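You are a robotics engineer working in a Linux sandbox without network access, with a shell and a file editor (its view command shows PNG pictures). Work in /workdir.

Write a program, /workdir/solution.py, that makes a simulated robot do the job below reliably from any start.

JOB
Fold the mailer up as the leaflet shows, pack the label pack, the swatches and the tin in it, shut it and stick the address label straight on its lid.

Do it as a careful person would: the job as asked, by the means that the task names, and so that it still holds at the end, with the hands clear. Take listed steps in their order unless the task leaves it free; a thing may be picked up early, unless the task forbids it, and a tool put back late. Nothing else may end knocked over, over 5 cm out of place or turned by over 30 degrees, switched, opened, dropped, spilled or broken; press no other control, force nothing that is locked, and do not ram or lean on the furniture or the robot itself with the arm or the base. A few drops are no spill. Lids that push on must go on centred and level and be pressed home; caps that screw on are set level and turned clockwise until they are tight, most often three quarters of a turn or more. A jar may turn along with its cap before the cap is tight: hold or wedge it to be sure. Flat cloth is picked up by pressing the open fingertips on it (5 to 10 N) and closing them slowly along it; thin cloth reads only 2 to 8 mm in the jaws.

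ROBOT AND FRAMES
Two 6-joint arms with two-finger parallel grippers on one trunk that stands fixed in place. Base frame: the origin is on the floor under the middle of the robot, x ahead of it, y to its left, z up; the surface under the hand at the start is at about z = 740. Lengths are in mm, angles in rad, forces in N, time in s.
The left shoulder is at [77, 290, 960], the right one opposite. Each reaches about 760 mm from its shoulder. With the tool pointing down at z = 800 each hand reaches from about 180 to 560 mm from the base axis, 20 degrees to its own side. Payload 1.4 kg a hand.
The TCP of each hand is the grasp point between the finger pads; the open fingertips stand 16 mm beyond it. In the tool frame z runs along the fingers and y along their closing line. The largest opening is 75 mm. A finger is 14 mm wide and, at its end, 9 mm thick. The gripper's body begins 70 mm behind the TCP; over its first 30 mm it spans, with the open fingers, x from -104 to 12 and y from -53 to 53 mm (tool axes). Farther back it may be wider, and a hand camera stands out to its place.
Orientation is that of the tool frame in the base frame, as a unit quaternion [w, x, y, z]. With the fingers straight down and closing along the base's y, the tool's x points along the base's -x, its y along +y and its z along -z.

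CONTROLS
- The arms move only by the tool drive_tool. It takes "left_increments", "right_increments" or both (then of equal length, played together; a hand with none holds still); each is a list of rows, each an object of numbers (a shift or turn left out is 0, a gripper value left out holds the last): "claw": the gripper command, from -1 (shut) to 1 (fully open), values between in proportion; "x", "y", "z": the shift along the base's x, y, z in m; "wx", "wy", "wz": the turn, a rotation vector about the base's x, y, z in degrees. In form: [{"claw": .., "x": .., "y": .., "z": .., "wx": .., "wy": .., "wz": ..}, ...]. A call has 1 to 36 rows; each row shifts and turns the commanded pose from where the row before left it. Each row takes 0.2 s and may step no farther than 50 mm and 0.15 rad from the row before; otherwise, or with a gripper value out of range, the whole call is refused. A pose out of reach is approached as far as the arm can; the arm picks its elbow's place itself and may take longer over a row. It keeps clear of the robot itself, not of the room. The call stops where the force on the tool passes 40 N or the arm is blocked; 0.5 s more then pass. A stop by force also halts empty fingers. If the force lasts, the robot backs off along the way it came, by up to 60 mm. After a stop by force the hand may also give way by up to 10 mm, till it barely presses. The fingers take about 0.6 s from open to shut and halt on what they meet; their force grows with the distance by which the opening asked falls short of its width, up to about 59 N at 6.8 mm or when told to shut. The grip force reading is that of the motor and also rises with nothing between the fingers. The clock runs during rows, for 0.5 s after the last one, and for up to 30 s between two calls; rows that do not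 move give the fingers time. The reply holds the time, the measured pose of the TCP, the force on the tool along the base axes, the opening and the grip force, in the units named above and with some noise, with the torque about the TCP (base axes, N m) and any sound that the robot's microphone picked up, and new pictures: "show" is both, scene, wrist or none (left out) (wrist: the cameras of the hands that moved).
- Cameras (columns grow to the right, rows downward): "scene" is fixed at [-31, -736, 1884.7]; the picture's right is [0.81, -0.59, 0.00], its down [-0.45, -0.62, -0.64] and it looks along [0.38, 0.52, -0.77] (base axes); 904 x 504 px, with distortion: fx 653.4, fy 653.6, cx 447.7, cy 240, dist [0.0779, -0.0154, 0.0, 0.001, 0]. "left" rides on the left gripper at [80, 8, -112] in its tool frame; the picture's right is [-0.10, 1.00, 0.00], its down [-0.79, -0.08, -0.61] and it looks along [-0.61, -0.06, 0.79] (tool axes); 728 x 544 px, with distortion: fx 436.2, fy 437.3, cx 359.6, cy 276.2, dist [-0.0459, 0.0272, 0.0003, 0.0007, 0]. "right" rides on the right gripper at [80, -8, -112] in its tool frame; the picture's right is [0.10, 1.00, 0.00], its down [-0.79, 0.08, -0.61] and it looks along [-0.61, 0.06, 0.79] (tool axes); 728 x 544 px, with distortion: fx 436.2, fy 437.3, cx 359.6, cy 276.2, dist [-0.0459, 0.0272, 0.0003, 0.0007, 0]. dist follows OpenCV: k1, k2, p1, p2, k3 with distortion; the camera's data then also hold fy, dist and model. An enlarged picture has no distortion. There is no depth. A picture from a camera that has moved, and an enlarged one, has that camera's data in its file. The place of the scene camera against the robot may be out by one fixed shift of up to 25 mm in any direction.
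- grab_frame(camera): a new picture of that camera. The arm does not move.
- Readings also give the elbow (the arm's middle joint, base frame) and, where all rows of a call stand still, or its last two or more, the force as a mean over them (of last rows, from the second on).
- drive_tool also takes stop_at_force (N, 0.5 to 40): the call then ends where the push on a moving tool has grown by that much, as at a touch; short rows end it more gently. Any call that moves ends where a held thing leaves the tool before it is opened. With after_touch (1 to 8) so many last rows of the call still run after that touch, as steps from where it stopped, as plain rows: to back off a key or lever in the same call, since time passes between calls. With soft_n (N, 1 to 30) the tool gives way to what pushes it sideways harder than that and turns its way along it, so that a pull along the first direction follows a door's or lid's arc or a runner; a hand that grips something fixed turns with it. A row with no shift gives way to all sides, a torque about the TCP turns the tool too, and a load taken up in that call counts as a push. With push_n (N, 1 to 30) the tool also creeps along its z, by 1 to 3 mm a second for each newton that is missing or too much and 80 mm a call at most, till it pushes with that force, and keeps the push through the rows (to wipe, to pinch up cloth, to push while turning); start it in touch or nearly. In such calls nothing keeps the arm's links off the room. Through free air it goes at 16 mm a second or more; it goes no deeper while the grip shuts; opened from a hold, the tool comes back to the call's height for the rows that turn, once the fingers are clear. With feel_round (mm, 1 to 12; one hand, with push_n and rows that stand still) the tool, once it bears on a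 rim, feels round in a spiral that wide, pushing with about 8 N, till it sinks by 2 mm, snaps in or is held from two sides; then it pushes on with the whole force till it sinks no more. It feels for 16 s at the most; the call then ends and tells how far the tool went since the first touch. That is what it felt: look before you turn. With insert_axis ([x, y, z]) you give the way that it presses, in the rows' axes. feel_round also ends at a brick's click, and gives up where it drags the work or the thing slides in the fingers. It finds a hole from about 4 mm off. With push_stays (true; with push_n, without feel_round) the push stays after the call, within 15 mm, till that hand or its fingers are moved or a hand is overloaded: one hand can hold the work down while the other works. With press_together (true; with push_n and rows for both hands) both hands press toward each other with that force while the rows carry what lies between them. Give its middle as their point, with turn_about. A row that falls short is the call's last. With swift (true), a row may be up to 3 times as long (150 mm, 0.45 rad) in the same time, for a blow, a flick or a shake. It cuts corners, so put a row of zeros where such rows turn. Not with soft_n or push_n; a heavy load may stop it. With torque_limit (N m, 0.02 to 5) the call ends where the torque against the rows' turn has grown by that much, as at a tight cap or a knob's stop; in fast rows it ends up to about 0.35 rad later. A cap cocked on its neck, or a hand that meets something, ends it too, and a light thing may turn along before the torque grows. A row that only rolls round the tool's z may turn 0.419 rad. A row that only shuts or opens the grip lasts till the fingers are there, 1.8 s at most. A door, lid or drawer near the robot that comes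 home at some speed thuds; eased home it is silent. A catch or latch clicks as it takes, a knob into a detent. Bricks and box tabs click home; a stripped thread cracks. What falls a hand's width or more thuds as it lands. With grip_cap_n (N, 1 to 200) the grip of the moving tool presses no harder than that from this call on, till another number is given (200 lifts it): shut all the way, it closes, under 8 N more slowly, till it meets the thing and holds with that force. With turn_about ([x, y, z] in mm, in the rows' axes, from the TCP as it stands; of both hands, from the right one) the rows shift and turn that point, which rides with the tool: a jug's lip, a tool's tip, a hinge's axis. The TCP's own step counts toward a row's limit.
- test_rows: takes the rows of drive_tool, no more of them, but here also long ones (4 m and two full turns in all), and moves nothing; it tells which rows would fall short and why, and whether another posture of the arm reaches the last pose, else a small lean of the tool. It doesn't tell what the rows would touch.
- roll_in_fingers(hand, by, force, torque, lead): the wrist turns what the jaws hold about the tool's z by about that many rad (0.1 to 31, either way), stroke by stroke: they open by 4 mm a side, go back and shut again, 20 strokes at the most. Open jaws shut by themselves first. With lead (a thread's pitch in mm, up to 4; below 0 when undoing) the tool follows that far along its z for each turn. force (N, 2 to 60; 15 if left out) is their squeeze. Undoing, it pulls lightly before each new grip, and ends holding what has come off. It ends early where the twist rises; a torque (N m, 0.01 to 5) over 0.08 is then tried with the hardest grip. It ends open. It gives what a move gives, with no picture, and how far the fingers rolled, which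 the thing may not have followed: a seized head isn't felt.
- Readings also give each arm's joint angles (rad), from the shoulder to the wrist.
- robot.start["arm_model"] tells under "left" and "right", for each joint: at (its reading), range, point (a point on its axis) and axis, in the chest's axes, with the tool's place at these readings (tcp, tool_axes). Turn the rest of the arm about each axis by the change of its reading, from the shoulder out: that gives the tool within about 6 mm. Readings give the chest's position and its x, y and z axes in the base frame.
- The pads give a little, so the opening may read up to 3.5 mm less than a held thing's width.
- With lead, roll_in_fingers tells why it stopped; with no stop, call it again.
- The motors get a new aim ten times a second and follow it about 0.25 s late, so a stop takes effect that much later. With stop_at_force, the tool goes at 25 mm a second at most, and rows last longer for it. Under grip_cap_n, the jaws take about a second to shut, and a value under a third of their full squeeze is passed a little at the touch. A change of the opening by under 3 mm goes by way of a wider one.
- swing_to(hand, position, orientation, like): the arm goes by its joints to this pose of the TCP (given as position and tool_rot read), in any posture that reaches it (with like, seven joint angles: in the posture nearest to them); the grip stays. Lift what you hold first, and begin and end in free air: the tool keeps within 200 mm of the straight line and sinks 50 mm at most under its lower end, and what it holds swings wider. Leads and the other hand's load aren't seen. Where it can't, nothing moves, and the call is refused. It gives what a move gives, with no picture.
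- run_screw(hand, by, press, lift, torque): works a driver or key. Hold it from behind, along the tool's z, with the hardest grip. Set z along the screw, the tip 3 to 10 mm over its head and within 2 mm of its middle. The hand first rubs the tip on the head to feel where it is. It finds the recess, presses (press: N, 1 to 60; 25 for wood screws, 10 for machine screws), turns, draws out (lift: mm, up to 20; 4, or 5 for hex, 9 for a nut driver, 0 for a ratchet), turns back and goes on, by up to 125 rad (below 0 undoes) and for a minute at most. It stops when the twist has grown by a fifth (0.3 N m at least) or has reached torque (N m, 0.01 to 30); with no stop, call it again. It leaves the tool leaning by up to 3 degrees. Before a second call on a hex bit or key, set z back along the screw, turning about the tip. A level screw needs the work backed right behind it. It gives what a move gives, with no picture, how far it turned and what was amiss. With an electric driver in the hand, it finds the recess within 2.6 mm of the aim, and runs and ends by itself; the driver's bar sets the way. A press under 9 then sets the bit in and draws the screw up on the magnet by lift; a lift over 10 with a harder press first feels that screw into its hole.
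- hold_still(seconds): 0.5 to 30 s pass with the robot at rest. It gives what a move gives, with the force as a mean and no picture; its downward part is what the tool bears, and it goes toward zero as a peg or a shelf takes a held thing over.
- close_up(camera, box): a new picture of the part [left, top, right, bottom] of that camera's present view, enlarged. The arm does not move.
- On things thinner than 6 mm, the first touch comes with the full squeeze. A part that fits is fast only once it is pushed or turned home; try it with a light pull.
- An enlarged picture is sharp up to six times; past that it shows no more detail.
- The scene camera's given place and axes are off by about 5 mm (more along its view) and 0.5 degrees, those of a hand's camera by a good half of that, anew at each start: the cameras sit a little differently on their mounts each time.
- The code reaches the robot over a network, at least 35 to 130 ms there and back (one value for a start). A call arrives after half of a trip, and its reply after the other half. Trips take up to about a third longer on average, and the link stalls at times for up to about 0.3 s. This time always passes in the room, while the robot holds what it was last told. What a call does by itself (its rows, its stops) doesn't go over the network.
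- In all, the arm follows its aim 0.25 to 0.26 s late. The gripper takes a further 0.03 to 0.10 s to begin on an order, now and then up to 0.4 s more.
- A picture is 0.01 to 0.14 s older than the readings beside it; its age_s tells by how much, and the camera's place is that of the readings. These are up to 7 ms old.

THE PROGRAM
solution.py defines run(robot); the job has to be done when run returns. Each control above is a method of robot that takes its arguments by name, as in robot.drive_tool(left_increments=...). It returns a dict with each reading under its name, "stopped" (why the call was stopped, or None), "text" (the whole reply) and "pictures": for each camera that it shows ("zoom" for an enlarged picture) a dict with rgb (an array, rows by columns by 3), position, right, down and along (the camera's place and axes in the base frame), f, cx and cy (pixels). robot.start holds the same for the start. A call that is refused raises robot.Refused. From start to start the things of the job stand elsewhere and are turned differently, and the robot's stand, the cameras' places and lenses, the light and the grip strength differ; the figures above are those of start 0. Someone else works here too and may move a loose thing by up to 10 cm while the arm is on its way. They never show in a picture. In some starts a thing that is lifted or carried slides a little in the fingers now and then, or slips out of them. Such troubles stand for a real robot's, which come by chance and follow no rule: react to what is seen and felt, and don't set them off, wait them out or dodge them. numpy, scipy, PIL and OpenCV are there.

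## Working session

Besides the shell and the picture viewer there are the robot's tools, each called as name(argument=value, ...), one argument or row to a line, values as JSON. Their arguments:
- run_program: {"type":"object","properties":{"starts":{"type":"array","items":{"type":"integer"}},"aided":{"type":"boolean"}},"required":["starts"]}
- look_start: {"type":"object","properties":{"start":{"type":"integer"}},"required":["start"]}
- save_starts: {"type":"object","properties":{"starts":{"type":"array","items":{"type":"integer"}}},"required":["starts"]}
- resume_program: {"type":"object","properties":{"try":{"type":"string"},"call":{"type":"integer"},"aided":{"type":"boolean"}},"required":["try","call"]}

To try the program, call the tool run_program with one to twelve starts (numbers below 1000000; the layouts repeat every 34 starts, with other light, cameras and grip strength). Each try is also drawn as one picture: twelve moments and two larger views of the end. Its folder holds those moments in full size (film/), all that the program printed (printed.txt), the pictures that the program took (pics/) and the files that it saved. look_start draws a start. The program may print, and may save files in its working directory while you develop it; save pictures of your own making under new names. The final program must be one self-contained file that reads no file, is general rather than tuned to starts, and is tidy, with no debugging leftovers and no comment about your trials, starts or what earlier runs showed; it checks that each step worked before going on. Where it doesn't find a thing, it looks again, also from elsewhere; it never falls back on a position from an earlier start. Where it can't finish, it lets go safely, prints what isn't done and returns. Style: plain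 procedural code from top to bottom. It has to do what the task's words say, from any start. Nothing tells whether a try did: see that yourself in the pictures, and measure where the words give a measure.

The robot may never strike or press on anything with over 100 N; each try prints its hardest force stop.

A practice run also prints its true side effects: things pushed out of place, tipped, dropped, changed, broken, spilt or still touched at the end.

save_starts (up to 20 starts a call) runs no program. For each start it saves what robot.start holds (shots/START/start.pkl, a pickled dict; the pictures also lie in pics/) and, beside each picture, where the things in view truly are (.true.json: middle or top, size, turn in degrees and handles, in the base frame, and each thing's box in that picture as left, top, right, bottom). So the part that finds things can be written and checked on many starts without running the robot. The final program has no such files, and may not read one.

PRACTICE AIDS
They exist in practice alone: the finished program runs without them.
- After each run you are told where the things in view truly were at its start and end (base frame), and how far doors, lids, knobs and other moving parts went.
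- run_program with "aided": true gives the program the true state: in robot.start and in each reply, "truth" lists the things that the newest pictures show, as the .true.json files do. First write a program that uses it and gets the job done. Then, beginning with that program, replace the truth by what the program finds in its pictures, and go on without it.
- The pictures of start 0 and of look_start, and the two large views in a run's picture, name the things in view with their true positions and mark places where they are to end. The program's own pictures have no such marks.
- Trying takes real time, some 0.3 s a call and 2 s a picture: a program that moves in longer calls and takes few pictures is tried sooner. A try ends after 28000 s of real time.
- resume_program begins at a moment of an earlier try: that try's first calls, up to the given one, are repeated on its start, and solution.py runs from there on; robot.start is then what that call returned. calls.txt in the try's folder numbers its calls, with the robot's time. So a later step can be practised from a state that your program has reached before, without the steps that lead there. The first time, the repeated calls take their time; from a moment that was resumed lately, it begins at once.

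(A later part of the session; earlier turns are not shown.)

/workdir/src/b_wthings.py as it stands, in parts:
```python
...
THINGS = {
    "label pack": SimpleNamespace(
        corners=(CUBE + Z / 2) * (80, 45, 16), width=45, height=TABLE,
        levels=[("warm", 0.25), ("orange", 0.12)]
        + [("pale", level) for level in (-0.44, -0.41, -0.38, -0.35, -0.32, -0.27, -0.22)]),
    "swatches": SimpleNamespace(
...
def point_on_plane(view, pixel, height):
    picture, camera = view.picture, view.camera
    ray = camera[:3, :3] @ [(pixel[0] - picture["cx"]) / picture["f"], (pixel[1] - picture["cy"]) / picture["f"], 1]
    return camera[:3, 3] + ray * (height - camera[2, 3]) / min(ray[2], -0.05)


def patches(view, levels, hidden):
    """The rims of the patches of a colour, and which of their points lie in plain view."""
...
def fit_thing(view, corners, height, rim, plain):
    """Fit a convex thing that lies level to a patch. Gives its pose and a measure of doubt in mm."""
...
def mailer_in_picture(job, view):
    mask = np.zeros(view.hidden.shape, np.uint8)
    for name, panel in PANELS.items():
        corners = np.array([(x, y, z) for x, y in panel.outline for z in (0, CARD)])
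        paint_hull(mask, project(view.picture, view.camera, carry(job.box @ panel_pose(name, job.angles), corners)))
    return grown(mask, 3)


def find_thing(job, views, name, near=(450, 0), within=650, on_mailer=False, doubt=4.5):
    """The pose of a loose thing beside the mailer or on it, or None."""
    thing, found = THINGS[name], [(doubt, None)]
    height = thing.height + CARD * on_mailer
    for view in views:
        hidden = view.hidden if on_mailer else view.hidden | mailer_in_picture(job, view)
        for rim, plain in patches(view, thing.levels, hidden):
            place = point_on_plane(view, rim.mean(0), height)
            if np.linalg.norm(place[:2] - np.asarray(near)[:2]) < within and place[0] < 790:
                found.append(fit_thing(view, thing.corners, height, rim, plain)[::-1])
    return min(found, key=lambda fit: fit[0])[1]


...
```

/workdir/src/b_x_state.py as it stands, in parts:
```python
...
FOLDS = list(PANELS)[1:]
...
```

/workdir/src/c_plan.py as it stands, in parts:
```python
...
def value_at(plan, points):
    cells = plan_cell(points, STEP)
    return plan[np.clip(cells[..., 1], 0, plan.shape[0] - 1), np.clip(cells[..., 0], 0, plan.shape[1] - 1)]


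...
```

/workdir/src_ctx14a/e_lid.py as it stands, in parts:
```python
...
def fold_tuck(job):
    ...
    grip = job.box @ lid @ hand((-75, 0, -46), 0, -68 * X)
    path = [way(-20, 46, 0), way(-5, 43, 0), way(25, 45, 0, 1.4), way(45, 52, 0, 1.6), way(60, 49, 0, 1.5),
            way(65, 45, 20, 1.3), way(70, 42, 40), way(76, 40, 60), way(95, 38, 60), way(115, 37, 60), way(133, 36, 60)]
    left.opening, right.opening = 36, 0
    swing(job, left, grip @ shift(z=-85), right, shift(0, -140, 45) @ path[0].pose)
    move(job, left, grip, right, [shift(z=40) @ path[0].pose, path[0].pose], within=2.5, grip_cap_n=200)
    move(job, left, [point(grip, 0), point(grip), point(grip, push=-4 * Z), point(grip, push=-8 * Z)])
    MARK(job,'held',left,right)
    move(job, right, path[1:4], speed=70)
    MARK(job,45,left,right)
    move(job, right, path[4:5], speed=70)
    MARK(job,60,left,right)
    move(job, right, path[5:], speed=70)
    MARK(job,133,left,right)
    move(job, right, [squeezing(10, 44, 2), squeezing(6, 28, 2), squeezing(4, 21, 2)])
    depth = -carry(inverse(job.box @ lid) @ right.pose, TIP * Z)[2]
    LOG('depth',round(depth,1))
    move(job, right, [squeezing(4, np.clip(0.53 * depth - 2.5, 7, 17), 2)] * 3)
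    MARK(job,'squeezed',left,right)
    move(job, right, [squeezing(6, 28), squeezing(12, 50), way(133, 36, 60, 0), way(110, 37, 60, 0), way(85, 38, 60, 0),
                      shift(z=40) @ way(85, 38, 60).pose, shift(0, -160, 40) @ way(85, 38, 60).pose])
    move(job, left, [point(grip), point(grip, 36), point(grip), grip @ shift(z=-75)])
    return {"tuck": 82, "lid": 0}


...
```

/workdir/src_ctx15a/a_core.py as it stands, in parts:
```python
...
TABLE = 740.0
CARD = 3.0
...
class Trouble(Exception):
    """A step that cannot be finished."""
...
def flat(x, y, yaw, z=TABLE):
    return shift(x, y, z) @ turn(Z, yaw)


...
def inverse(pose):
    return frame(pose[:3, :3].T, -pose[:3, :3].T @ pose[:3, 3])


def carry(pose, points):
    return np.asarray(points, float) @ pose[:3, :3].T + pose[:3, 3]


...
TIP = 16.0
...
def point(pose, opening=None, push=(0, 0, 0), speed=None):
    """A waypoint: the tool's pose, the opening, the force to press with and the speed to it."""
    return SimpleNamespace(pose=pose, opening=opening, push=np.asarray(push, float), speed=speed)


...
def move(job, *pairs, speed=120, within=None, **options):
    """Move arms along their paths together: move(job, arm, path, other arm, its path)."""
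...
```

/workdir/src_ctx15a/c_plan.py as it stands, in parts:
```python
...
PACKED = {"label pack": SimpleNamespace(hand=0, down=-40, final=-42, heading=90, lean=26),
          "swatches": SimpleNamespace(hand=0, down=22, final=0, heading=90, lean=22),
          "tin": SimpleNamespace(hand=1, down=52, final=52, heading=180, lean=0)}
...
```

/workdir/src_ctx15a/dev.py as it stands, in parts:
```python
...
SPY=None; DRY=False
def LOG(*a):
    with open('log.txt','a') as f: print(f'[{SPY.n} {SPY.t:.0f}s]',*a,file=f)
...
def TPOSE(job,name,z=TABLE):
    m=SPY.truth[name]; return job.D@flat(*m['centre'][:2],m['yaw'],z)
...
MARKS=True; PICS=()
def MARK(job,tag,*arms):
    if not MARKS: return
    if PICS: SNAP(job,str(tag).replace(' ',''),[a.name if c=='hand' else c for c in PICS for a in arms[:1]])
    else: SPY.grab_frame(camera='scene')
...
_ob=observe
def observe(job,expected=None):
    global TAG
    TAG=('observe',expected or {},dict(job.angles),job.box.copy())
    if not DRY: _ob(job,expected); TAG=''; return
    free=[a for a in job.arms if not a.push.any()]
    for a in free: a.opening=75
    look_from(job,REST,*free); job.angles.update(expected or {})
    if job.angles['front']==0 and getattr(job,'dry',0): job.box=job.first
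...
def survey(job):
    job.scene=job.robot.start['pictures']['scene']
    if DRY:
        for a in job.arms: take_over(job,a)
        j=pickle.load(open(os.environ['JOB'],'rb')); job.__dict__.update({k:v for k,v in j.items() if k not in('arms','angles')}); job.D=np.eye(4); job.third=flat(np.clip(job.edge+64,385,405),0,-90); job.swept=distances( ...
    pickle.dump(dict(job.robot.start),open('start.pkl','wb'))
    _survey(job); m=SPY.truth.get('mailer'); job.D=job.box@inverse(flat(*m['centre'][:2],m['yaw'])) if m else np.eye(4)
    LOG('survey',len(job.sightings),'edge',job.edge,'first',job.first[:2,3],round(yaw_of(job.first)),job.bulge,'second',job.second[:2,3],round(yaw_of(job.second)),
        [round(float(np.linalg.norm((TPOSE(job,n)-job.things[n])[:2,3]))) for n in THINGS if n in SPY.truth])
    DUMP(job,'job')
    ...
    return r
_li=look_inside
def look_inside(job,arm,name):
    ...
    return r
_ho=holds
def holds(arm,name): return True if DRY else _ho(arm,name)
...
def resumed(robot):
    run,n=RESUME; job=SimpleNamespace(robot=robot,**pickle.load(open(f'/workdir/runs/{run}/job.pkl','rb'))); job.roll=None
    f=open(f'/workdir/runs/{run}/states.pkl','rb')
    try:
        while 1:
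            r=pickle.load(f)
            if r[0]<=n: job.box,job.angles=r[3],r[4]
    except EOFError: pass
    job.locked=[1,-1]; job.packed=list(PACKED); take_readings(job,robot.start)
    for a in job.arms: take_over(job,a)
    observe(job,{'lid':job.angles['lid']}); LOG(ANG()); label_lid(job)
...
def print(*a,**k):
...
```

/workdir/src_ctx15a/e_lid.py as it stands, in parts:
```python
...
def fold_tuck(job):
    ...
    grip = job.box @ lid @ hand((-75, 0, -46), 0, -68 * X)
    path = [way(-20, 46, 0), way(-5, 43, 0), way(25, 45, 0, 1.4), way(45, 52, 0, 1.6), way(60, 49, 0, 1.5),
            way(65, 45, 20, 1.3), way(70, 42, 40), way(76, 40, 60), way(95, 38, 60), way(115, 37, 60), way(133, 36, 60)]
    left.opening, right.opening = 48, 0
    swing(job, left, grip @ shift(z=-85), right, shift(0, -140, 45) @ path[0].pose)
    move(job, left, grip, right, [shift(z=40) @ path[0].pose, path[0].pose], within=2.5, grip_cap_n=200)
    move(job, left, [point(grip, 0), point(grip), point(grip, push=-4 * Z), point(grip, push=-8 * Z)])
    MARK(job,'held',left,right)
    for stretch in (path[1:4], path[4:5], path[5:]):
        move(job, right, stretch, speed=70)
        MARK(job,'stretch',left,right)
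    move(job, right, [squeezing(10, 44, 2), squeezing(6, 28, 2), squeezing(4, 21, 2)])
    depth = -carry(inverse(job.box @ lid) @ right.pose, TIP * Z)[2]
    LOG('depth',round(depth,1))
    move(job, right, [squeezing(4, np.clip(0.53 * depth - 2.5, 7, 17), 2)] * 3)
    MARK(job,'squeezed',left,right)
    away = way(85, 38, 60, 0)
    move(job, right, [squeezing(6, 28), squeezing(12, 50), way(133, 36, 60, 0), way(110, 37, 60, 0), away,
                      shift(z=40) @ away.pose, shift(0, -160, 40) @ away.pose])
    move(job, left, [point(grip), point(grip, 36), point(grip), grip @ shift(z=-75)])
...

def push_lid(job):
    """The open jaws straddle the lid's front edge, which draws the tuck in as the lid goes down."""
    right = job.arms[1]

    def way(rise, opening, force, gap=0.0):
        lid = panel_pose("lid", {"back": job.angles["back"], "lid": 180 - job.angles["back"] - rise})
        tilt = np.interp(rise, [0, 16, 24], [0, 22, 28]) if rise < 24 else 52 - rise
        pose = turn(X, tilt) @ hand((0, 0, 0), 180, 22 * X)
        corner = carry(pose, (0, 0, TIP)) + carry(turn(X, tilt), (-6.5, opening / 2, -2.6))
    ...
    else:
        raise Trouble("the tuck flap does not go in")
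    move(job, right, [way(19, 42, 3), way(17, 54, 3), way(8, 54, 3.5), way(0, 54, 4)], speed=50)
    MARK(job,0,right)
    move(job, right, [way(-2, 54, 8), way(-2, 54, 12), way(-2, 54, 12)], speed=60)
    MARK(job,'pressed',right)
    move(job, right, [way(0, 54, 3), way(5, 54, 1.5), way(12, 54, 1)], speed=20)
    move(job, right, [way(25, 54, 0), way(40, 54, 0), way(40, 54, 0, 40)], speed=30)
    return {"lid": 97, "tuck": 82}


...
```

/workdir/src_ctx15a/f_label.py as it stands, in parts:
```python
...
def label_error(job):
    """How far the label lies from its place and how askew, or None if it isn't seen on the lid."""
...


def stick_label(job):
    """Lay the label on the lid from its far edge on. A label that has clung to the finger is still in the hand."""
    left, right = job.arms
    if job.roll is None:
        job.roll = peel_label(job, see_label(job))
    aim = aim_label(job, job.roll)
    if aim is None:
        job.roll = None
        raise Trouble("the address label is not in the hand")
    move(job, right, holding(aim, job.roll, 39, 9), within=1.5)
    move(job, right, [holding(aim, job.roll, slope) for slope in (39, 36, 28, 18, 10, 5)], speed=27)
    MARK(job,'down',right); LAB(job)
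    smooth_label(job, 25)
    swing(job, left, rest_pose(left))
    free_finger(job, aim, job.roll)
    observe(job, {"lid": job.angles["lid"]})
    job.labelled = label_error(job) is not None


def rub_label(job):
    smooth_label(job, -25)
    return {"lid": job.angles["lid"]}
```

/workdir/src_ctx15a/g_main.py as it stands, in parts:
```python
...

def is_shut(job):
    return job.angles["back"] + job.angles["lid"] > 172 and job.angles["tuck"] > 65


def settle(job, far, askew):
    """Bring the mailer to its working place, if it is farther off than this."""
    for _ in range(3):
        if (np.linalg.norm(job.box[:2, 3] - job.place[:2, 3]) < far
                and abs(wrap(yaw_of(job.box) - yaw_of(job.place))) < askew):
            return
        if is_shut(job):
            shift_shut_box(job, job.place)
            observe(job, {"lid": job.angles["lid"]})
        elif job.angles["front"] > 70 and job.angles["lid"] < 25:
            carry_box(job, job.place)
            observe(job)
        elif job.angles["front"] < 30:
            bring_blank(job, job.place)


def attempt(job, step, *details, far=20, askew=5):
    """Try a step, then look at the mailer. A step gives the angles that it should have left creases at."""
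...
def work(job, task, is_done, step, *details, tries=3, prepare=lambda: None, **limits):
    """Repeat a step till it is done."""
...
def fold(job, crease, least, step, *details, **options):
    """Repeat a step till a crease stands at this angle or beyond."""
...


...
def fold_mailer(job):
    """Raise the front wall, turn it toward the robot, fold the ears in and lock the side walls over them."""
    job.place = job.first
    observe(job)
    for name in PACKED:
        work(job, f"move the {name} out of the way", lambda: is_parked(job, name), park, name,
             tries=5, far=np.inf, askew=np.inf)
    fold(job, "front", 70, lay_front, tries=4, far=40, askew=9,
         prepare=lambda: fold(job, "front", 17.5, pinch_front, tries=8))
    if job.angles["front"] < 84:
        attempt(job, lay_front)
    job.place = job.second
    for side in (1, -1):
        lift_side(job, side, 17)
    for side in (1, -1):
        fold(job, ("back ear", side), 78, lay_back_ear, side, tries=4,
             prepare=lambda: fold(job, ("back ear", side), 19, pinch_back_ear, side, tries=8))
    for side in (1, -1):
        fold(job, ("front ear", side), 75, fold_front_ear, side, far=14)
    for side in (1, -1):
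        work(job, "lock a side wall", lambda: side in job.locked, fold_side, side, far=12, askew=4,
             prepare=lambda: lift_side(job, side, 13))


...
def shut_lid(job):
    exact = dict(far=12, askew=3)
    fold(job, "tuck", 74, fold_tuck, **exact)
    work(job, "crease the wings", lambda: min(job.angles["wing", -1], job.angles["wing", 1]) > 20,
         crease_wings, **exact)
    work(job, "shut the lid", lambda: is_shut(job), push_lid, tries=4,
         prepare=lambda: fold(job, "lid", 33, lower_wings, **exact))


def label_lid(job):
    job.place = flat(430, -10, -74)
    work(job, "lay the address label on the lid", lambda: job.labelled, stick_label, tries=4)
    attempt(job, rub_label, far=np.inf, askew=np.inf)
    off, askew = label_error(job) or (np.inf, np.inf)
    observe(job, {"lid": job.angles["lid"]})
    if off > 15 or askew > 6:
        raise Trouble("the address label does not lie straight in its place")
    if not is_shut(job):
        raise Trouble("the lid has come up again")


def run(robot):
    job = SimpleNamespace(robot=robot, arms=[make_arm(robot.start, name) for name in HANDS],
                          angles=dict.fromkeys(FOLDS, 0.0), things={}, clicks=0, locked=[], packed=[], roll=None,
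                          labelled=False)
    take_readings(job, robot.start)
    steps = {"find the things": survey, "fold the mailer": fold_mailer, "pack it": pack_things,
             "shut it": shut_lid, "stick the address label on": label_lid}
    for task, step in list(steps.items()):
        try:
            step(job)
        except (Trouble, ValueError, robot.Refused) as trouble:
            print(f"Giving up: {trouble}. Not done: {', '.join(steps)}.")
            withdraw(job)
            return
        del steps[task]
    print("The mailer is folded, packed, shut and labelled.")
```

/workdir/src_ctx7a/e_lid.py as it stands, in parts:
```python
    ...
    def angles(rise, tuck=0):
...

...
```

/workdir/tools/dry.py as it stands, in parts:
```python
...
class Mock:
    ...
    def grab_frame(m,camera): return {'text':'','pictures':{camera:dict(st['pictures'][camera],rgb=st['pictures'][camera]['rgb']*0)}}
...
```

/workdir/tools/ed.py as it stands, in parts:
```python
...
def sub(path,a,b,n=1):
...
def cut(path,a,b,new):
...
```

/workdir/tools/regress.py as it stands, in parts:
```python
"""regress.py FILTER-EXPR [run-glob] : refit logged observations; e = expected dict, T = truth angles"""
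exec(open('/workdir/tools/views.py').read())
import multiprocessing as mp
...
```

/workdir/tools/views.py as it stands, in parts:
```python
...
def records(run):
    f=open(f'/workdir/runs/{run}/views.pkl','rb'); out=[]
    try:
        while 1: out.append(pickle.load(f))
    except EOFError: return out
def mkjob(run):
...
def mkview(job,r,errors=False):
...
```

```bash
cd /workdir; export OMP_NUM_THREADS=1; cat > /tmp/ff.py <<'E'
exec(open('/workdir/tools/views.py').read())
import multiprocessing as mp
cv2.setNumThreads(1)
def one(d):
    run=d.split('/')[-1]; o=[]
    job=mkjob(run); J=pickle.load(open(d+'/job.pkl','rb')); job.box=J['box']; job.angles=dict.fromkeys(FOLDS,0.)
    for a,b in zip(job.arms,J['arms']): a.error=b.error
    R=records(run)[:22]; best={}
    for r in R:
        for s,b in zip(r['arms'],J['arms']): s['error']=b.error
        v=mkview(job,r,True); hid=v.hidden|mailer_in_picture(job,v)
        for name in PACKED:
            th=THINGS[name]
            for lv in th.levels:
              for rim,plain in patches(v,[lv],hid):
                place=point_on_plane(v,rim.mean(0),TABLE)
                if place[0]<790 and abs(place[1])<650:
                    p,dt=fit_thing(v,th.corners,TABLE,rim,plain)
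                    if dt<4.5:
                        if np.linalg.norm(p[:2,3]-J['things'][name][:2,3])>25: o.append(f"{run[-7:]} {name[:3]} {lv} {p[:2,3]} d{dt:.1f} cl{value_at(J['clearance'],p[:3,3]):.0f}")
                        else: best[name]=min(best.get(name,9),dt)
    o.append(run[-7:]+' real '+' '.join(f"{best.get(n,9):.1f}/cl{value_at(J['clearance'],J['things'][n][:3,3]):.0f}" for n in PACKED))
    return o
D=[d for d in sorted(glob.glob('/workdir/runs/09[56]*')) if os.path.exists(d+'/views.pkl')]
with mp.Pool(2) as p:
    for o in p.map(one,D,1): print('\n'.join(o[-5:]))
E
time python3 -W ignore /tmp/ff.py
```

```text
start68 real 2.0/cl272 1.5/cl284 1.3/cl169
start71 lab ('warm', 0.25) [730.4 406.9] d4.3 cl-96
start71 lab ('orange', 0.12) [664.4 133.8] d4.3 cl-40
start71 lab ('warm', 0.25) [707.  221.8] d3.8 cl-101
start71 lab ('orange', 0.12) [706.7 221.4] d4.0 cl-101
start71 real 1.4/cl285 1.4/cl192 1.4/cl173
start73 real 1.5/cl254 1.8/cl352 1.3/cl142
start75 lab ('warm', 0.25) [650.5 182.1] d4.3 cl-105
start75 lab ('orange', 0.12) [650.5 182.2] d4.4 cl-105
start75 real 1.6/cl160 1.5/cl172 1.3/cl220
start76 lab ('warm', 0.25) [747.8 175.7] d4.3 cl-130
start76 lab ('orange', 0.12) [747.5 176.1] d4.5 cl-130
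start76 lab ('orange', 0.12) [769.6  27.7] d4.4 cl-30
start76 real 1.4/cl199 1.4/cl140 1.2/cl152
start81 real 1.3/cl284 1.5/cl208 1.3/cl127
start82 real 2.1/cl208 1.2/cl324 1.3/cl136
start85 real 1.7/cl208 1.2/cl291 1.3/cl192
start41 lab ('warm', 0.25) [651.7 181.4] d4.1 cl-104
start41 lab ('orange', 0.12) [651.9 181.7] d4.5 cl-104
start41 real 1.6/cl160 1.4/cl155 1.3/cl224
start52 lab ('warm', 0.25) [749.8 320.2] d4.3 cl-100
start52 lab ('warm', 0.25) [736.2 228.1] d4.2 cl-22
start52 lab ('orange', 0.12) [750.  320.8] d4.4 cl-104
start52 lab ('orange', 0.12) [737.4 227.6] d3.7 cl-22
start52 real 1.7/cl184 1.4/cl284 1.3/cl149
start53 lab ('warm', 0.25) [781.  394.9] d4.4 cl-102
start53 real 2.2/cl128 1.8/cl208 1.3/cl126
start55 real 1.4/cl210 1.4/cl237 1.5/cl114
start57 lab ('orange', 0.12) [764.7 179.8] d3.8 cl-96
start57 lab ('warm', 0.25) [766.1 352.2] d4.3 cl-101
start57 lab ('warm', 0.25) [755.7 164.2] d4.1 cl-93
start57 lab ('orange', 0.12) [755.5 164.2] d4.2 cl-93
start57 real 1.5/cl172 2.0/cl293 1.6/cl152
start58 lab ('warm', 0.25) [731.7 233.2] d4.3 cl-101
start58 lab ('orange', 0.12) [731.7 233.4] d4.2 cl-101
start58 lab ('warm', 0.25) [743.2 196.8] d4.4 cl-70
start58 lab ('orange', 0.12) [743.3 196.8] d4.3 cl-70
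start58 real 1.3/cl243 1.5/cl214 2.5/cl189
start61 real 1.6/cl272 1.5/cl204 2.0/cl123
start62 lab ('warm', 0.25) [750.8 295.3] d3.9 cl-104
start62 lab ('warm', 0.25) [749.  373.3] d4.4 cl-104
start62 real 1.2/cl92 1.3/cl272 1.2/cl254
start63 real 2.5/cl276 1.3/cl164 1.3/cl132
start65 lab ('warm', 0.25) [708.3 238.8] d3.7 cl-52
start65 lab ('orange', 0.12) [730.8 331.8] d4.0 cl-96
start65 lab ('orange', 0.12) [707.2 238.8] d4.3 cl-52
start65 real 1.4/cl230 1.4/cl104 1.3/cl241
start66 real 1.7/cl140 1.4/cl231 1.3/cl157
start67 lab ('warm', 0.25) [737.7 427.1] d4.1 cl-99
start67 lab ('orange', 0.12) [738.7 427.6] d4.5 cl-103
start67 lab ('warm', 0.25) [750.1 236.9] d3.9 cl-88
start67 lab ('orange', 0.12) [750.1 236.9] d4.0 cl-88
start67 real 1.8/cl280 1.4/cl236 1.2/cl264
real	0m26.458s
user	0m47.368s
sys	0m2.366s
```

```bash
cd /workdir/src; python3 - <<'E'
exec(open('/workdir/tools/ed.py').read())
sub('b_wthings.py','''            if np.linalg.norm(place[:2] - np.asarray(near)[:2]) < within and place[0] < 790:
''','''            possible = place[0] < 790 and (height > TABLE + CARD or value_at(job.clearance, place) > -15)
            if possible and np.linalg.norm(place[:2] - np.asarray(near)[:2]) < within:
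''')
sub('g_main.py','''                          labelled=False)''','''                          labelled=False, clearance=np.zeros((1, 1)))''')
sub('e_lid.py','''    for stretch in (path[1:4], path[4:5], path[5:]):
        move(job, right, stretch, speed=70)
        MARK(job,'stretch',left,right)
''','''    move(job, right, path[1:4], speed=70)
    MARK(job,'stretch',left,right)
    for force in (1.5, 3, 4.5, 6, 7.5):
        if (carry(right.pose, TIP * Z) - carry(right.goal, TIP * Z)) @ job.box[:3, 1] < 5:
            break
        move(job, right, [point(path[3].pose, push=path[3].push - force * job.box[:3, 1])] * 2)
        MARK(job,f'more {force}',right)
    for stretch in (path[4:5], path[5:]):
        move(job, right, stretch, speed=70)
        MARK(job,'stretch',left,right)
''')
sub('e_lid.py','''    return {"lid": 97, "tuck": 82}
''','''    return tucked_in(97)
''')
sub('e_lid.py','''def push_lid(job):''','''def tucked_in(lid):
    """The angles to expect of a lid that is down or nearly so: the front wall holds its tuck flap in."""
    return {"lid": lid, "tuck": 95}


def push_lid(job):''')
sub('f_label.py','''    observe(job, {"lid": job.angles["lid"]})''','''    observe(job, tucked_in(job.angles["lid"]))''')
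sub('f_label.py','''    return {"lid": job.angles["lid"]}''','''    return tucked_in(97)''')
sub('g_main.py','''            observe(job, {"lid": job.angles["lid"]})
        elif''','''            observe(job, tucked_in(job.angles["lid"]))
        elif''')
sub('g_main.py','''def is_shut(job):
    return job.angles["back"] + job.angles["lid"] > 172 and job.angles["tuck"] > 65''','''def is_shut(job, least=172):
    return job.angles["back"] + job.angles["lid"] > least and job.angles["tuck"] > 65''')
sub('g_main.py','''        if is_shut(job):
            shift''','''        if is_shut(job, 150):
            shift''')
cut('g_main.py','def label_lid','def run(','''def label_lid(job):
    job.place = flat(430, -10, -74)
    work(job, "lay the address label on the lid", lambda: job.labelled, stick_label, tries=4)
    for _ in range(3):
        work(job, "shut the lid again", lambda: is_shut(job, 165), push_lid, **ANYWHERE)
        attempt(job, rub_label, **ANYWHERE)
        if is_shut(job, 177):
            break
    off, askew = label_error(job) or (np.inf, np.inf)
    observe(job, tucked_in(job.angles["lid"]))
    if off > 15 or askew > 6:
        raise Trouble("the address label does not lie straight in its place")
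    if not is_shut(job, 175):
        raise Trouble("the lid does not stay down")


''')
sub('g_main.py','''park, name,
             tries=5, far=np.inf, askew=np.inf)''','''park, name, tries=5, **ANYWHERE)''')
sub('g_main.py','''def is_shut(job''','''ANYWHERE = dict(far=np.inf, askew=np.inf)


def is_shut(job''')
sub('g_main.py','''fold(job, "tuck", 74, fold_tuck, **exact)''','''fold(job, "tuck", 74, fold_tuck, tries=5, **exact)''')
cut('dev.py','_li=look_inside','_ho=holds','''_li=is_inside
def is_inside(job,arm,name):
    global TAG
    TAG='inside '+name; r=_li(job,arm,name); TAG=''
    return r
_lay=lay_in
def lay_in(job,arm,name):
    r=_lay(job,arm,name)
    if DRY: is_inside(job,arm,name)
    elif MARKS:
        SPY.grab_frame(camera=arm.name)
        if name in SPY.seen: LOG('   truly',r,carry(inverse(TPOSE(job,'mailer')),TPOSE(job,name,SPY.truth[name]['centre'][2])[:3,3]))
    return r
''')
sub('dev.py',"def observe(job,expected=None):","def observe(job,expected=None):") 
E
cd ..; grep -n "def point" -A8 src/a_core.py; cat mk; cat tools/dry.py; ls v/job*.pkl | tr '\n' ' '
```

```text
191:def point(pose, opening=None, push=(0, 0, 0), speed=None):
192-    """A waypoint: the tool's pose, the opening, the force to press with and the speed to it."""
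193-    return SimpleNamespace(pose=pose, opening=opening, push=np.asarray(push, float), speed=speed)
194-
195-
196-def as_point(way):
197-    return way if isinstance(way, SimpleNamespace) else point(way)
198-
199-
#!/bin/bash
# ./mk = dev build, ./mk final = the program alone
cd /workdir; python3 - "$1" <<'P'
import sys,glob,re
s=''.join(open(f).read().strip('\n')+'\n\n\n' for f in sorted(glob.glob('src/[a-w]_*.py'))).rstrip()+'\n'
if sys.argv[1]=='final': s=''.join(l for l in s.splitlines(True) if not re.match(r'\s*(LOG|MARK|CHECK|LAB|SIDE)\(',l))
else: s+=open('src/dev.py').read()
open('solution.py','w').write(s)
P
"""Kinematic dry run of solution.py: reach, joint limits, table and hand-hand clearance."""
import sys,pickle,json,os,copy,numpy as np
from scipy.spatial import cKDTree
s=int(sys.argv[1]) if len(sys.argv)>1 else 7
G={'__name__':'sol'};exec(compile(open('/workdir/solution.py').read(),'solution.py','exec'),G);globals().update({k:v for k,v in G.items() if not k.startswith('__')})
st=pickle.load(open(f'/workdir/shots/{s}/start.pkl','rb'))
st['truth']=json.load(open(f'/workdir/shots/{s}/pics/000_scene.true.json'))['things']
def cloud(a,q,w):
    T,ax,pt=chain(a,q);P=[]
    for b in gripper_blocks(w):
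        for i in range(len(b)):
            for j in range(i): P.append(np.linspace(b[i],b[j],7))
    P=[np.c_[carry(T,np.vstack(P)),np.zeros(sum(map(len,P)))]]
    def cap(p,q,r): P.append(np.c_[np.linspace(p,q,10),np.full(10,r)])
    cap(carry(T,[-44,0,-110]),carry(T,[-44,0,-175]),30);cap(carry(T,[0,0,-120]),carry(T,[80,0,-120]),8);cap(carry(T,[82,0,-120]),carry(T,[83,0,-120]),20)
    wc=carry(T,[-44,0,-167]);o=unit(np.cross(ax[3],unit(pt[3]-wc)));o*=np.sign(o@(pt[4]-wc))
    cap(wc,wc+o*62,35);cap(wc,pt[3],38);cap(pt[3],pt[2]+Z*40,40);cap(pt[2],pt[1],42)
    return np.vstack(P)
FEED=None
if 'JOB' in os.environ: FEED=inverse(pickle.load(open(os.environ['JOB'],'rb'))['things']['address label']@shift(0,30,-75))
class Mock:
    class Refused(Exception): pass
    def __init__(m):
        m.start=st;m.a={h:make_arm(st,h) for h in HANDS};m.q={h:m.a[h].zero.copy() for h in HANDS};m.c={h:m.a[h].zero.copy() for h in HANDS};m.T={h:m.a[h].tool.copy() for h in HANDS};m.w={h:75. for h in HANDS};m.t=0;m.n=0;m.hist=[]
    def rep(m,**k):
        r={'stopped':None,'text':'','time':m.t,'pictures':{}}
        for h in HANDS:
            T=chain(m.a[h],m.q[h])[0];x,y,z,w=Rotation.from_matrix(T[:3,:3]).as_quat()
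            r.update({h+'_position':list(T[:3,3]),h+'_tool_rot':[w,x,y,z],h+'_joint angles':list(np.insert(m.q[h],2,0)),h+'_width':max(m.w[h],2),h+'_wrist_force':[0,0,0],h+'_grasp_force':0,h+'_moment':[0,0,0]})
        r.update(k);return r
    def sync(m):
        job=G.get('DRYJOB')
        if job:
            for a in job.arms: m.q[a.name]=a.joints.copy();m.c[a.name]=a.command.copy();m.T[a.name]=chain(a,a.command)[0];m.w[a.name]=a.opening
            G['DRYJOB']=None
    def swing_to(m,hand,position,orientation): m.sync();m.T[hand]=chain(m.a[hand],m.q[hand])[0];return m.rep()
    def drive_tool(m,**k):
        import traceback;fn='/'.join(f.name for f in traceback.extract_stack() if f.name not in('<module>','run','move','send','g','drive_tool','swing','work','attempt','fold'));m.sync();n=len(k.get('left_increments') or k.get('right_increments'));dm=999;zm=999;lim=''
        for i in range(n):
            for h in HANDS:
                if h+'_increments' in k:
                    r=k[h+'_increments'][i];T=m.T[h];m.T[h]=T=frame(rotation(np.radians([r['wx'],r['wy'],r['wz']]))@T[:3,:3],T[:3,3]+1000*np.array([r['x'],r['y'],r['z']]));m.w[h]=(r['claw']+1)*37.5
                    m.c[h],e=solve(m.a[h],T,m.c[h]);m.q[h]=np.clip(m.q[h],m.c[h]-FRICTION[1],m.c[h]+FRICTION[0])
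                    mg=np.minimum(m.c[h]-m.a[h].limits[:,0],m.a[h].limits[:,1]-m.c[h]);mg[2]=min(m.c[h][2]-0.35,3.05-m.c[h][2])
                    if mg.min()<0.08: lim=f' LIMIT {h} j{mg.argmin()+1} {mg.min():.2f}'
            m.t+=.2
            if i%2==0 or i==n-1:
                A,B=[cloud(m.a[h],m.q[h],m.w[h]) for h in HANDS]
                A2,B2=A[::3],B[::3];D=(np.linalg.norm(A2[:,None,:3]-B2[None,:,:3],axis=2)-A2[:,None,3]-B2[None,:,3]);d=D.min()
                if d<dm: dm=d;ij=np.unravel_index(D.argmin(),D.shape);wh=' '.join(str(np.round(carry(inverse(chain(m.a[h],m.q[h])[0]),C[k,:3])).astype(int)) for h,C,k in zip(HANDS,(A2,B2),ij))
                for h,C in zip(HANDS,(A,B)):
                    body=np.linalg.norm(C[:,:3]-chain(m.a[h],m.q[h])[0][:3,3],axis=1)>50
                    zm=min(zm,(C[body,2]-C[body,3]).min()-740)
                    pl=((C[:,0]-C[:,3]<140)&(C[:,2]-C[:,3]<905)&(C[:,2]+C[:,3]>850))[:-10]
                    if pl.any(): lim+=' PLATE'
                    tr=(np.abs(carry(chain(m.a[h],m.c[h])[0],BULK))-TRUNK).max(1).min()
                    if tr<16: lim=f' TRUNK {h} {tr:.0f}'
                    if FEED is not None and 'peel' not in fn:
                        Q=np.abs(carry(FEED,C[:,:3]))-(60,59,75); g=(np.linalg.norm(np.maximum(Q,0),axis=1)-C[:,3]).min()
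                        if g<12: lim=f' FEEDER {h} {g:.0f}'
        m.t+=.6
        if dm<24 or (zm<8 and 'pinch_up' not in fn) or lim: G['LOG'](f'!! {fn} hands {dm:.0f} {wh if dm<24 else str()} table {zm:.0f}{lim[:30]}')
        return m.rep()
    def hold_still(m,**k): return m.rep()
    def grab_frame(m,camera): return {'text':'','pictures':{camera:dict(st['pictures'][camera],rgb=st['pictures'][camera]['rgb']*0)}}
    def close_up(m,camera,box): return {'text':'','pictures':{'zoom':dict(st['pictures'][camera],rgb=st['pictures'][camera]['rgb']*0)}}
os.makedirs(f'/tmp/dry{s}',exist_ok=True);os.chdir(f'/tmp/dry{s}');os.system(f'rm -f /tmp/dry{s}/*')
G['DRY']=True;G['STIFFNESS']=STIFFNESS*float(os.environ.get('HARD',1e6))
m=Mock()
try: G['run'](m)
finally:
    os.system("grep '!!' log.txt | cut -c1-150 | tail -30; tail -1 log.txt | cut -c1-60");print('time',round(m.t))
v/job10.pkl v/job11.pkl v/job12.pkl v/job13.pkl v/job16.pkl v/job2.pkl v/job20.pkl v/job22.pkl v/job25.pkl v/job26.pkl v/job30.pkl v/job4.pkl v/job7.pkl v/job75.pkl v/job8.pkl v/job9.pkl 
```

```bash
cd /workdir; cat >> src/dev.py <<'E'
_rub=rub_label
def rub_label(job):
    if DRY: push_lid(job); observe(job)
    return _rub(job)
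E
sed -i "s/j.items() if k not in('arms','angles')}/j.items() if k not in('arms','angles','place')}/" src/dev.py; ./mk; cp runs/096_start63/job.pkl v/job29.pkl; time ./dr 22 29
```

```text
# 22
# 29
real	1m55.361s
user	3m20.166s
sys	0m25.243s
```

```bash
cd /workdir; cat tools/grasps.py | head -30; ./sl 096_start41 120 136 170; ./sl 096_start63 165 176 170; ./sl 096_start66 46 90 170
```

```text
import json
exec(open('/workdir/tools/views.py').read())
job=mkjob('092_start20')
for s in range(34):
    T={t['name']:t for t in json.load(open(f'/workdir/shots/{s}/pics/000_scene.true.json'))['things']}
    if not all(n in T for n in THINGS): continue
    job.things={n:flat(*T[n]['centre'][:2],T[n]['yaw']) for n in THINGS}
    L=job.things['address label']
    if L[:2,1]@(L[:2,3]-job.arms[1].points[0][:2])<0: L=L@turn(Z,180)
    job.clearance=distances(covered([L],np.array([(-65,-30),(65,-30),(65,90),(-65,90)])))
    o=''
    for n,w in PACKED.items():
        a=job.arms[w.hand]; pose,lean=grasp_for(job,a,n,(0,15,28,38,45))
        if pose is None: o+=f' {n[0]}:NONE'; continue
        bulk=carry(pose,BULK+[(x,0,-120) for x in (65,105)]); c=value_at(job.clearance,bulk[bulk[:,2]<TABLE+105]).min(); r=room_of(a,[pose@shift(z=-75),pose])
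        if c<40 or r<0.2 or lean>20: o+=f' {n[0]}:lean{lean} c{c:.0f} r{r:.2f}'
    if o: print(s,o)
[121 216s] ==> (368,-53,-178) sh0.95 front:13
[128 233s]    ~ stops so far: 1, the hardest at 40 N
[128 233s]    ~ stopped in row 2 (right hand): the force on the tool passed its limit at 40 N (the readings are from after the stop); the commanded pose is now the measur
[130 234s] TROUBLE pinch_front () the arm was stopped: stopped in row 2 (right hand): the force on the tool passed its limit at 40 N (the readin
[170 330s]    ~ stops so far: 1, the hardest at 40 N
[170 330s]    ~ stopped in row 2 (right hand): the force on the tool passed its limit at 40 N (the readings are from after the stop); the commanded pose is now the measur
[172 331s] TROUBLE pinch_side (1,) the arm was stopped: stopped in row 2 (right hand): the force on the tool passed its limit at 40 N (the readin
[46 64s] survey 21 edge 292 first [400.  25.] 180 0 second [385. -20.] -94 [1, 2, 2, 2]
[50 93s] ==> (465,-25,-119) sh0.94
[60 110s] park label pack [617.2 283.2] [348. 324.] 45
[60 110s] TROUBLE park ('label pack',) the left hand cannot reach [613. 273. 860.]
[68 121s] ==> (466,-24,-119) sh1.00
[68 121s] park label pack [617.2 283.2] [348. 324.] None
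[78 166s] ==> (466,-24,-119) sh0.99
[87 180s] park tin [ 397.7 -339.6] [ 396. -372.] 0
```

```bash
cd /workdir; tail -2 /tmp/dry22/log.txt /tmp/dry29/log.txt | cut -c1-150
```

```text
tail: option used in invalid context -- 2
```

run_program(
  starts=[55,65,67,110,98,77,69,74,83,88,79,53],
  aided=true,
)

```text
start 55: the simulator could not run this start; take another

start 65: the simulator could not run this start; take another

start 67: the simulator could not run this start; take another

start 110: the simulator could not run this start; take another

start 98: the simulator could not run this start; take another

start 77: the simulator could not run this start; take another

start 69: the simulator could not run this start; take another

start 74: the simulator could not run this start; take another

start 83: the simulator could not run this start; take another

start 88: the simulator could not run this start; take another

start 79: the simulator could not run this start; take another

start 53: the simulator could not run this start; take another
```

```bash
cd /workdir; ls runs | tail -3; df -h /workdir /tmp | cat; du -sh runs; python3 -c "import ast;ast.parse(open('solution.py').read());print('parses')"; python3 -c "import solution; print('imports')"; tail -n 2 /tmp/dry22/log.txt | cut -c1-150; free -m; ps aux --sort=-%cpu | head -4 | cut -c1-150
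```

```text
097_start83
097_start88
097_start98
Filesystem      Size  Used Avail Use% Mounted on
/dev/vda        252G  7.7G   74G  10% /
/dev/vda        252G  7.7G   74G  10% /
6.0G	runs
parses
imports
[533 775s] SAID The mailer is folded, packed, shut and labelled.
[533 775s] SAID time 775
               total        used        free      shared  buff/cache   available
Mem:            3987         425        3253          13         575        3562
Swap:              0           0           0
USER       PID %CPU %MEM    VSZ   RSS TTY      STAT START   TIME COMMAND
root        48  1.2  0.0      0     0 ?        S    16:30   4:13 [kswapd0]
root         1  0.9  0.3  68536 13524 ?        S<Ll 16:30   3:16 /process_api --firecracker-init --addr 0.0.0.0:2024 --max-ws-buffer-size 32768 --bloc
```

```bash
cd /workdir; for d in runs/097*; do echo $d $(ls $d | tr '\n' ' '); done; for s in 55 53; do tail -n 3 runs/097_start$s/log.txt 2>/dev/null | cut -c1-150; done
```

```text
runs/097_start110 job.pkl log.txt pics printed.txt rec.pkl solution.py start.pkl views.pkl
runs/097_start53 pics printed.txt rec.pkl solution.py start.pkl views.pkl
runs/097_start55 pics printed.txt rec.pkl solution.py start.pkl views.pkl
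runs/097_start65 job.pkl log.txt pics printed.txt rec.pkl solution.py start.pkl views.pkl
runs/097_start67 job.pkl log.txt pics printed.txt rec.pkl solution.py start.pkl views.pkl
runs/097_start69 job.pkl log.txt pics printed.txt rec.pkl solution.py start.pkl states.pkl views.pkl
runs/097_start74 job.pkl log.txt pics printed.txt rec.pkl solution.py start.pkl views.pkl
runs/097_start77 job.pkl log.txt pics printed.txt rec.pkl solution.py start.pkl states.pkl views.pkl
runs/097_start79 job.pkl log.txt pics printed.txt rec.pkl solution.py start.pkl views.pkl
runs/097_start83 pics printed.txt rec.pkl solution.py start.pkl views.pkl
runs/097_start88 job.pkl log.txt pics printed.txt rec.pkl solution.py start.pkl views.pkl
runs/097_start98 job.pkl log.txt pics printed.txt rec.pkl solution.py start.pkl states.pkl views.pkl
```

```bash
cd /workdir; for d in runs/097*; do echo "$d start $(stat -c %y $d/solution.py | cut -c12-19) last $(stat -c %y $d/rec.pkl | cut -c12-19) pics $(ls $d/pics | wc -l): $(tail -n 1 $d/log.txt 2>/dev/null | cut -c1-90) | $(tail -n 2 $d/printed.txt | cut -c1-200)"; done; for d in runs/096_start5*; do echo "$d start $(stat -c %y $d/solution.py | cut -c12-19) job $(stat -c %y $d/job.pkl | cut -c12-19) last $(stat -c %y $d/rec.pkl | cut -c12-19)"; done; for d in runs/097_start{69,77}; do stat -c '%n %y' $d/start.pkl $d/job.pkl; done; dmesg 2>/dev/null | tail -8 | cut -c1-200
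```

```text
runs/097_start110 start 21:38:43 last 21:40:37 pics 50: [46 61s] survey 19 edge 196 first [385.  25.] 180 0 second [385. -70.] -100 [2, 2, 2, 2] | 
runs/097_start53 start 21:37:59 last 21:41:57 pics 74:  | 
runs/097_start55 start 21:39:33 last 21:41:34 pics 50:  | 
runs/097_start65 start 21:38:50 last 21:40:43 pics 50: [46 61s] survey 22 edge 300 first [400.  25.] 180 0 second [385. -20.] -94 [4, 2, 3, 3] | 
runs/097_start67 start 21:38:53 last 21:40:51 pics 50: [46 64s] survey 20 edge 244 first [400.  25.] 180 0 second [385. -20.] -94 [1, 2, 3, 3] | 
runs/097_start69 start 21:38:02 last 22:13:23 pics 56: [59 99s] park label pack [567.8 150. ] [512. 284.] 28 | 
runs/097_start74 start 21:38:53 last 21:40:51 pics 50: [46 62s] survey 21 edge 244 first [400.  25.] 180 0 second [385. -20.] -94 [3, 2, 4, 4] | 
runs/097_start77 start 21:37:58 last 22:13:23 pics 56: [60 103s] park label pack [482.4 331.5] [508. 364.] 0 | 
runs/097_start79 start 21:39:30 last 21:41:23 pics 50: [46 62s] survey 21 edge 348 first [430. -25.] 0 0 second [415. -20.] -94 [2, 1, 2, 2] | 
runs/097_start83 start 21:39:33 last 21:41:33 pics 50:  | 
runs/097_start88 start 21:39:34 last 21:41:24 pics 50: [46 62s] survey 20 edge 300 first [400.  55.] 0 0 second [375.  70.] -94 [2, 3, 4, 2] | 
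runs/097_start98 start 21:38:02 last 22:13:23 pics 56: [50 89s] ==> (461,-32,9) sh0.99 | 
runs/096_start52 start 20:25:18 job 20:30:08 last 21:10:42
runs/096_start53 start 20:27:06 job 20:33:03 last 21:03:52
runs/096_start55 start 20:26:58 job 20:30:42 last 21:12:19
runs/096_start57 start 20:26:41 job 20:30:32 last 21:10:38
runs/096_start58 start 20:25:51 job 20:30:17 last 21:10:43
runs/097_start69/start.pkl 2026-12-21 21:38:04.908898863 +0000
runs/097_start69/job.pkl 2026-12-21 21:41:17.004762447 +0000
runs/097_start77/start.pkl 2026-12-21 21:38:00.352755669 +0000
runs/097_start77/job.pkl 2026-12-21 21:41:17.127314558 +0000
```

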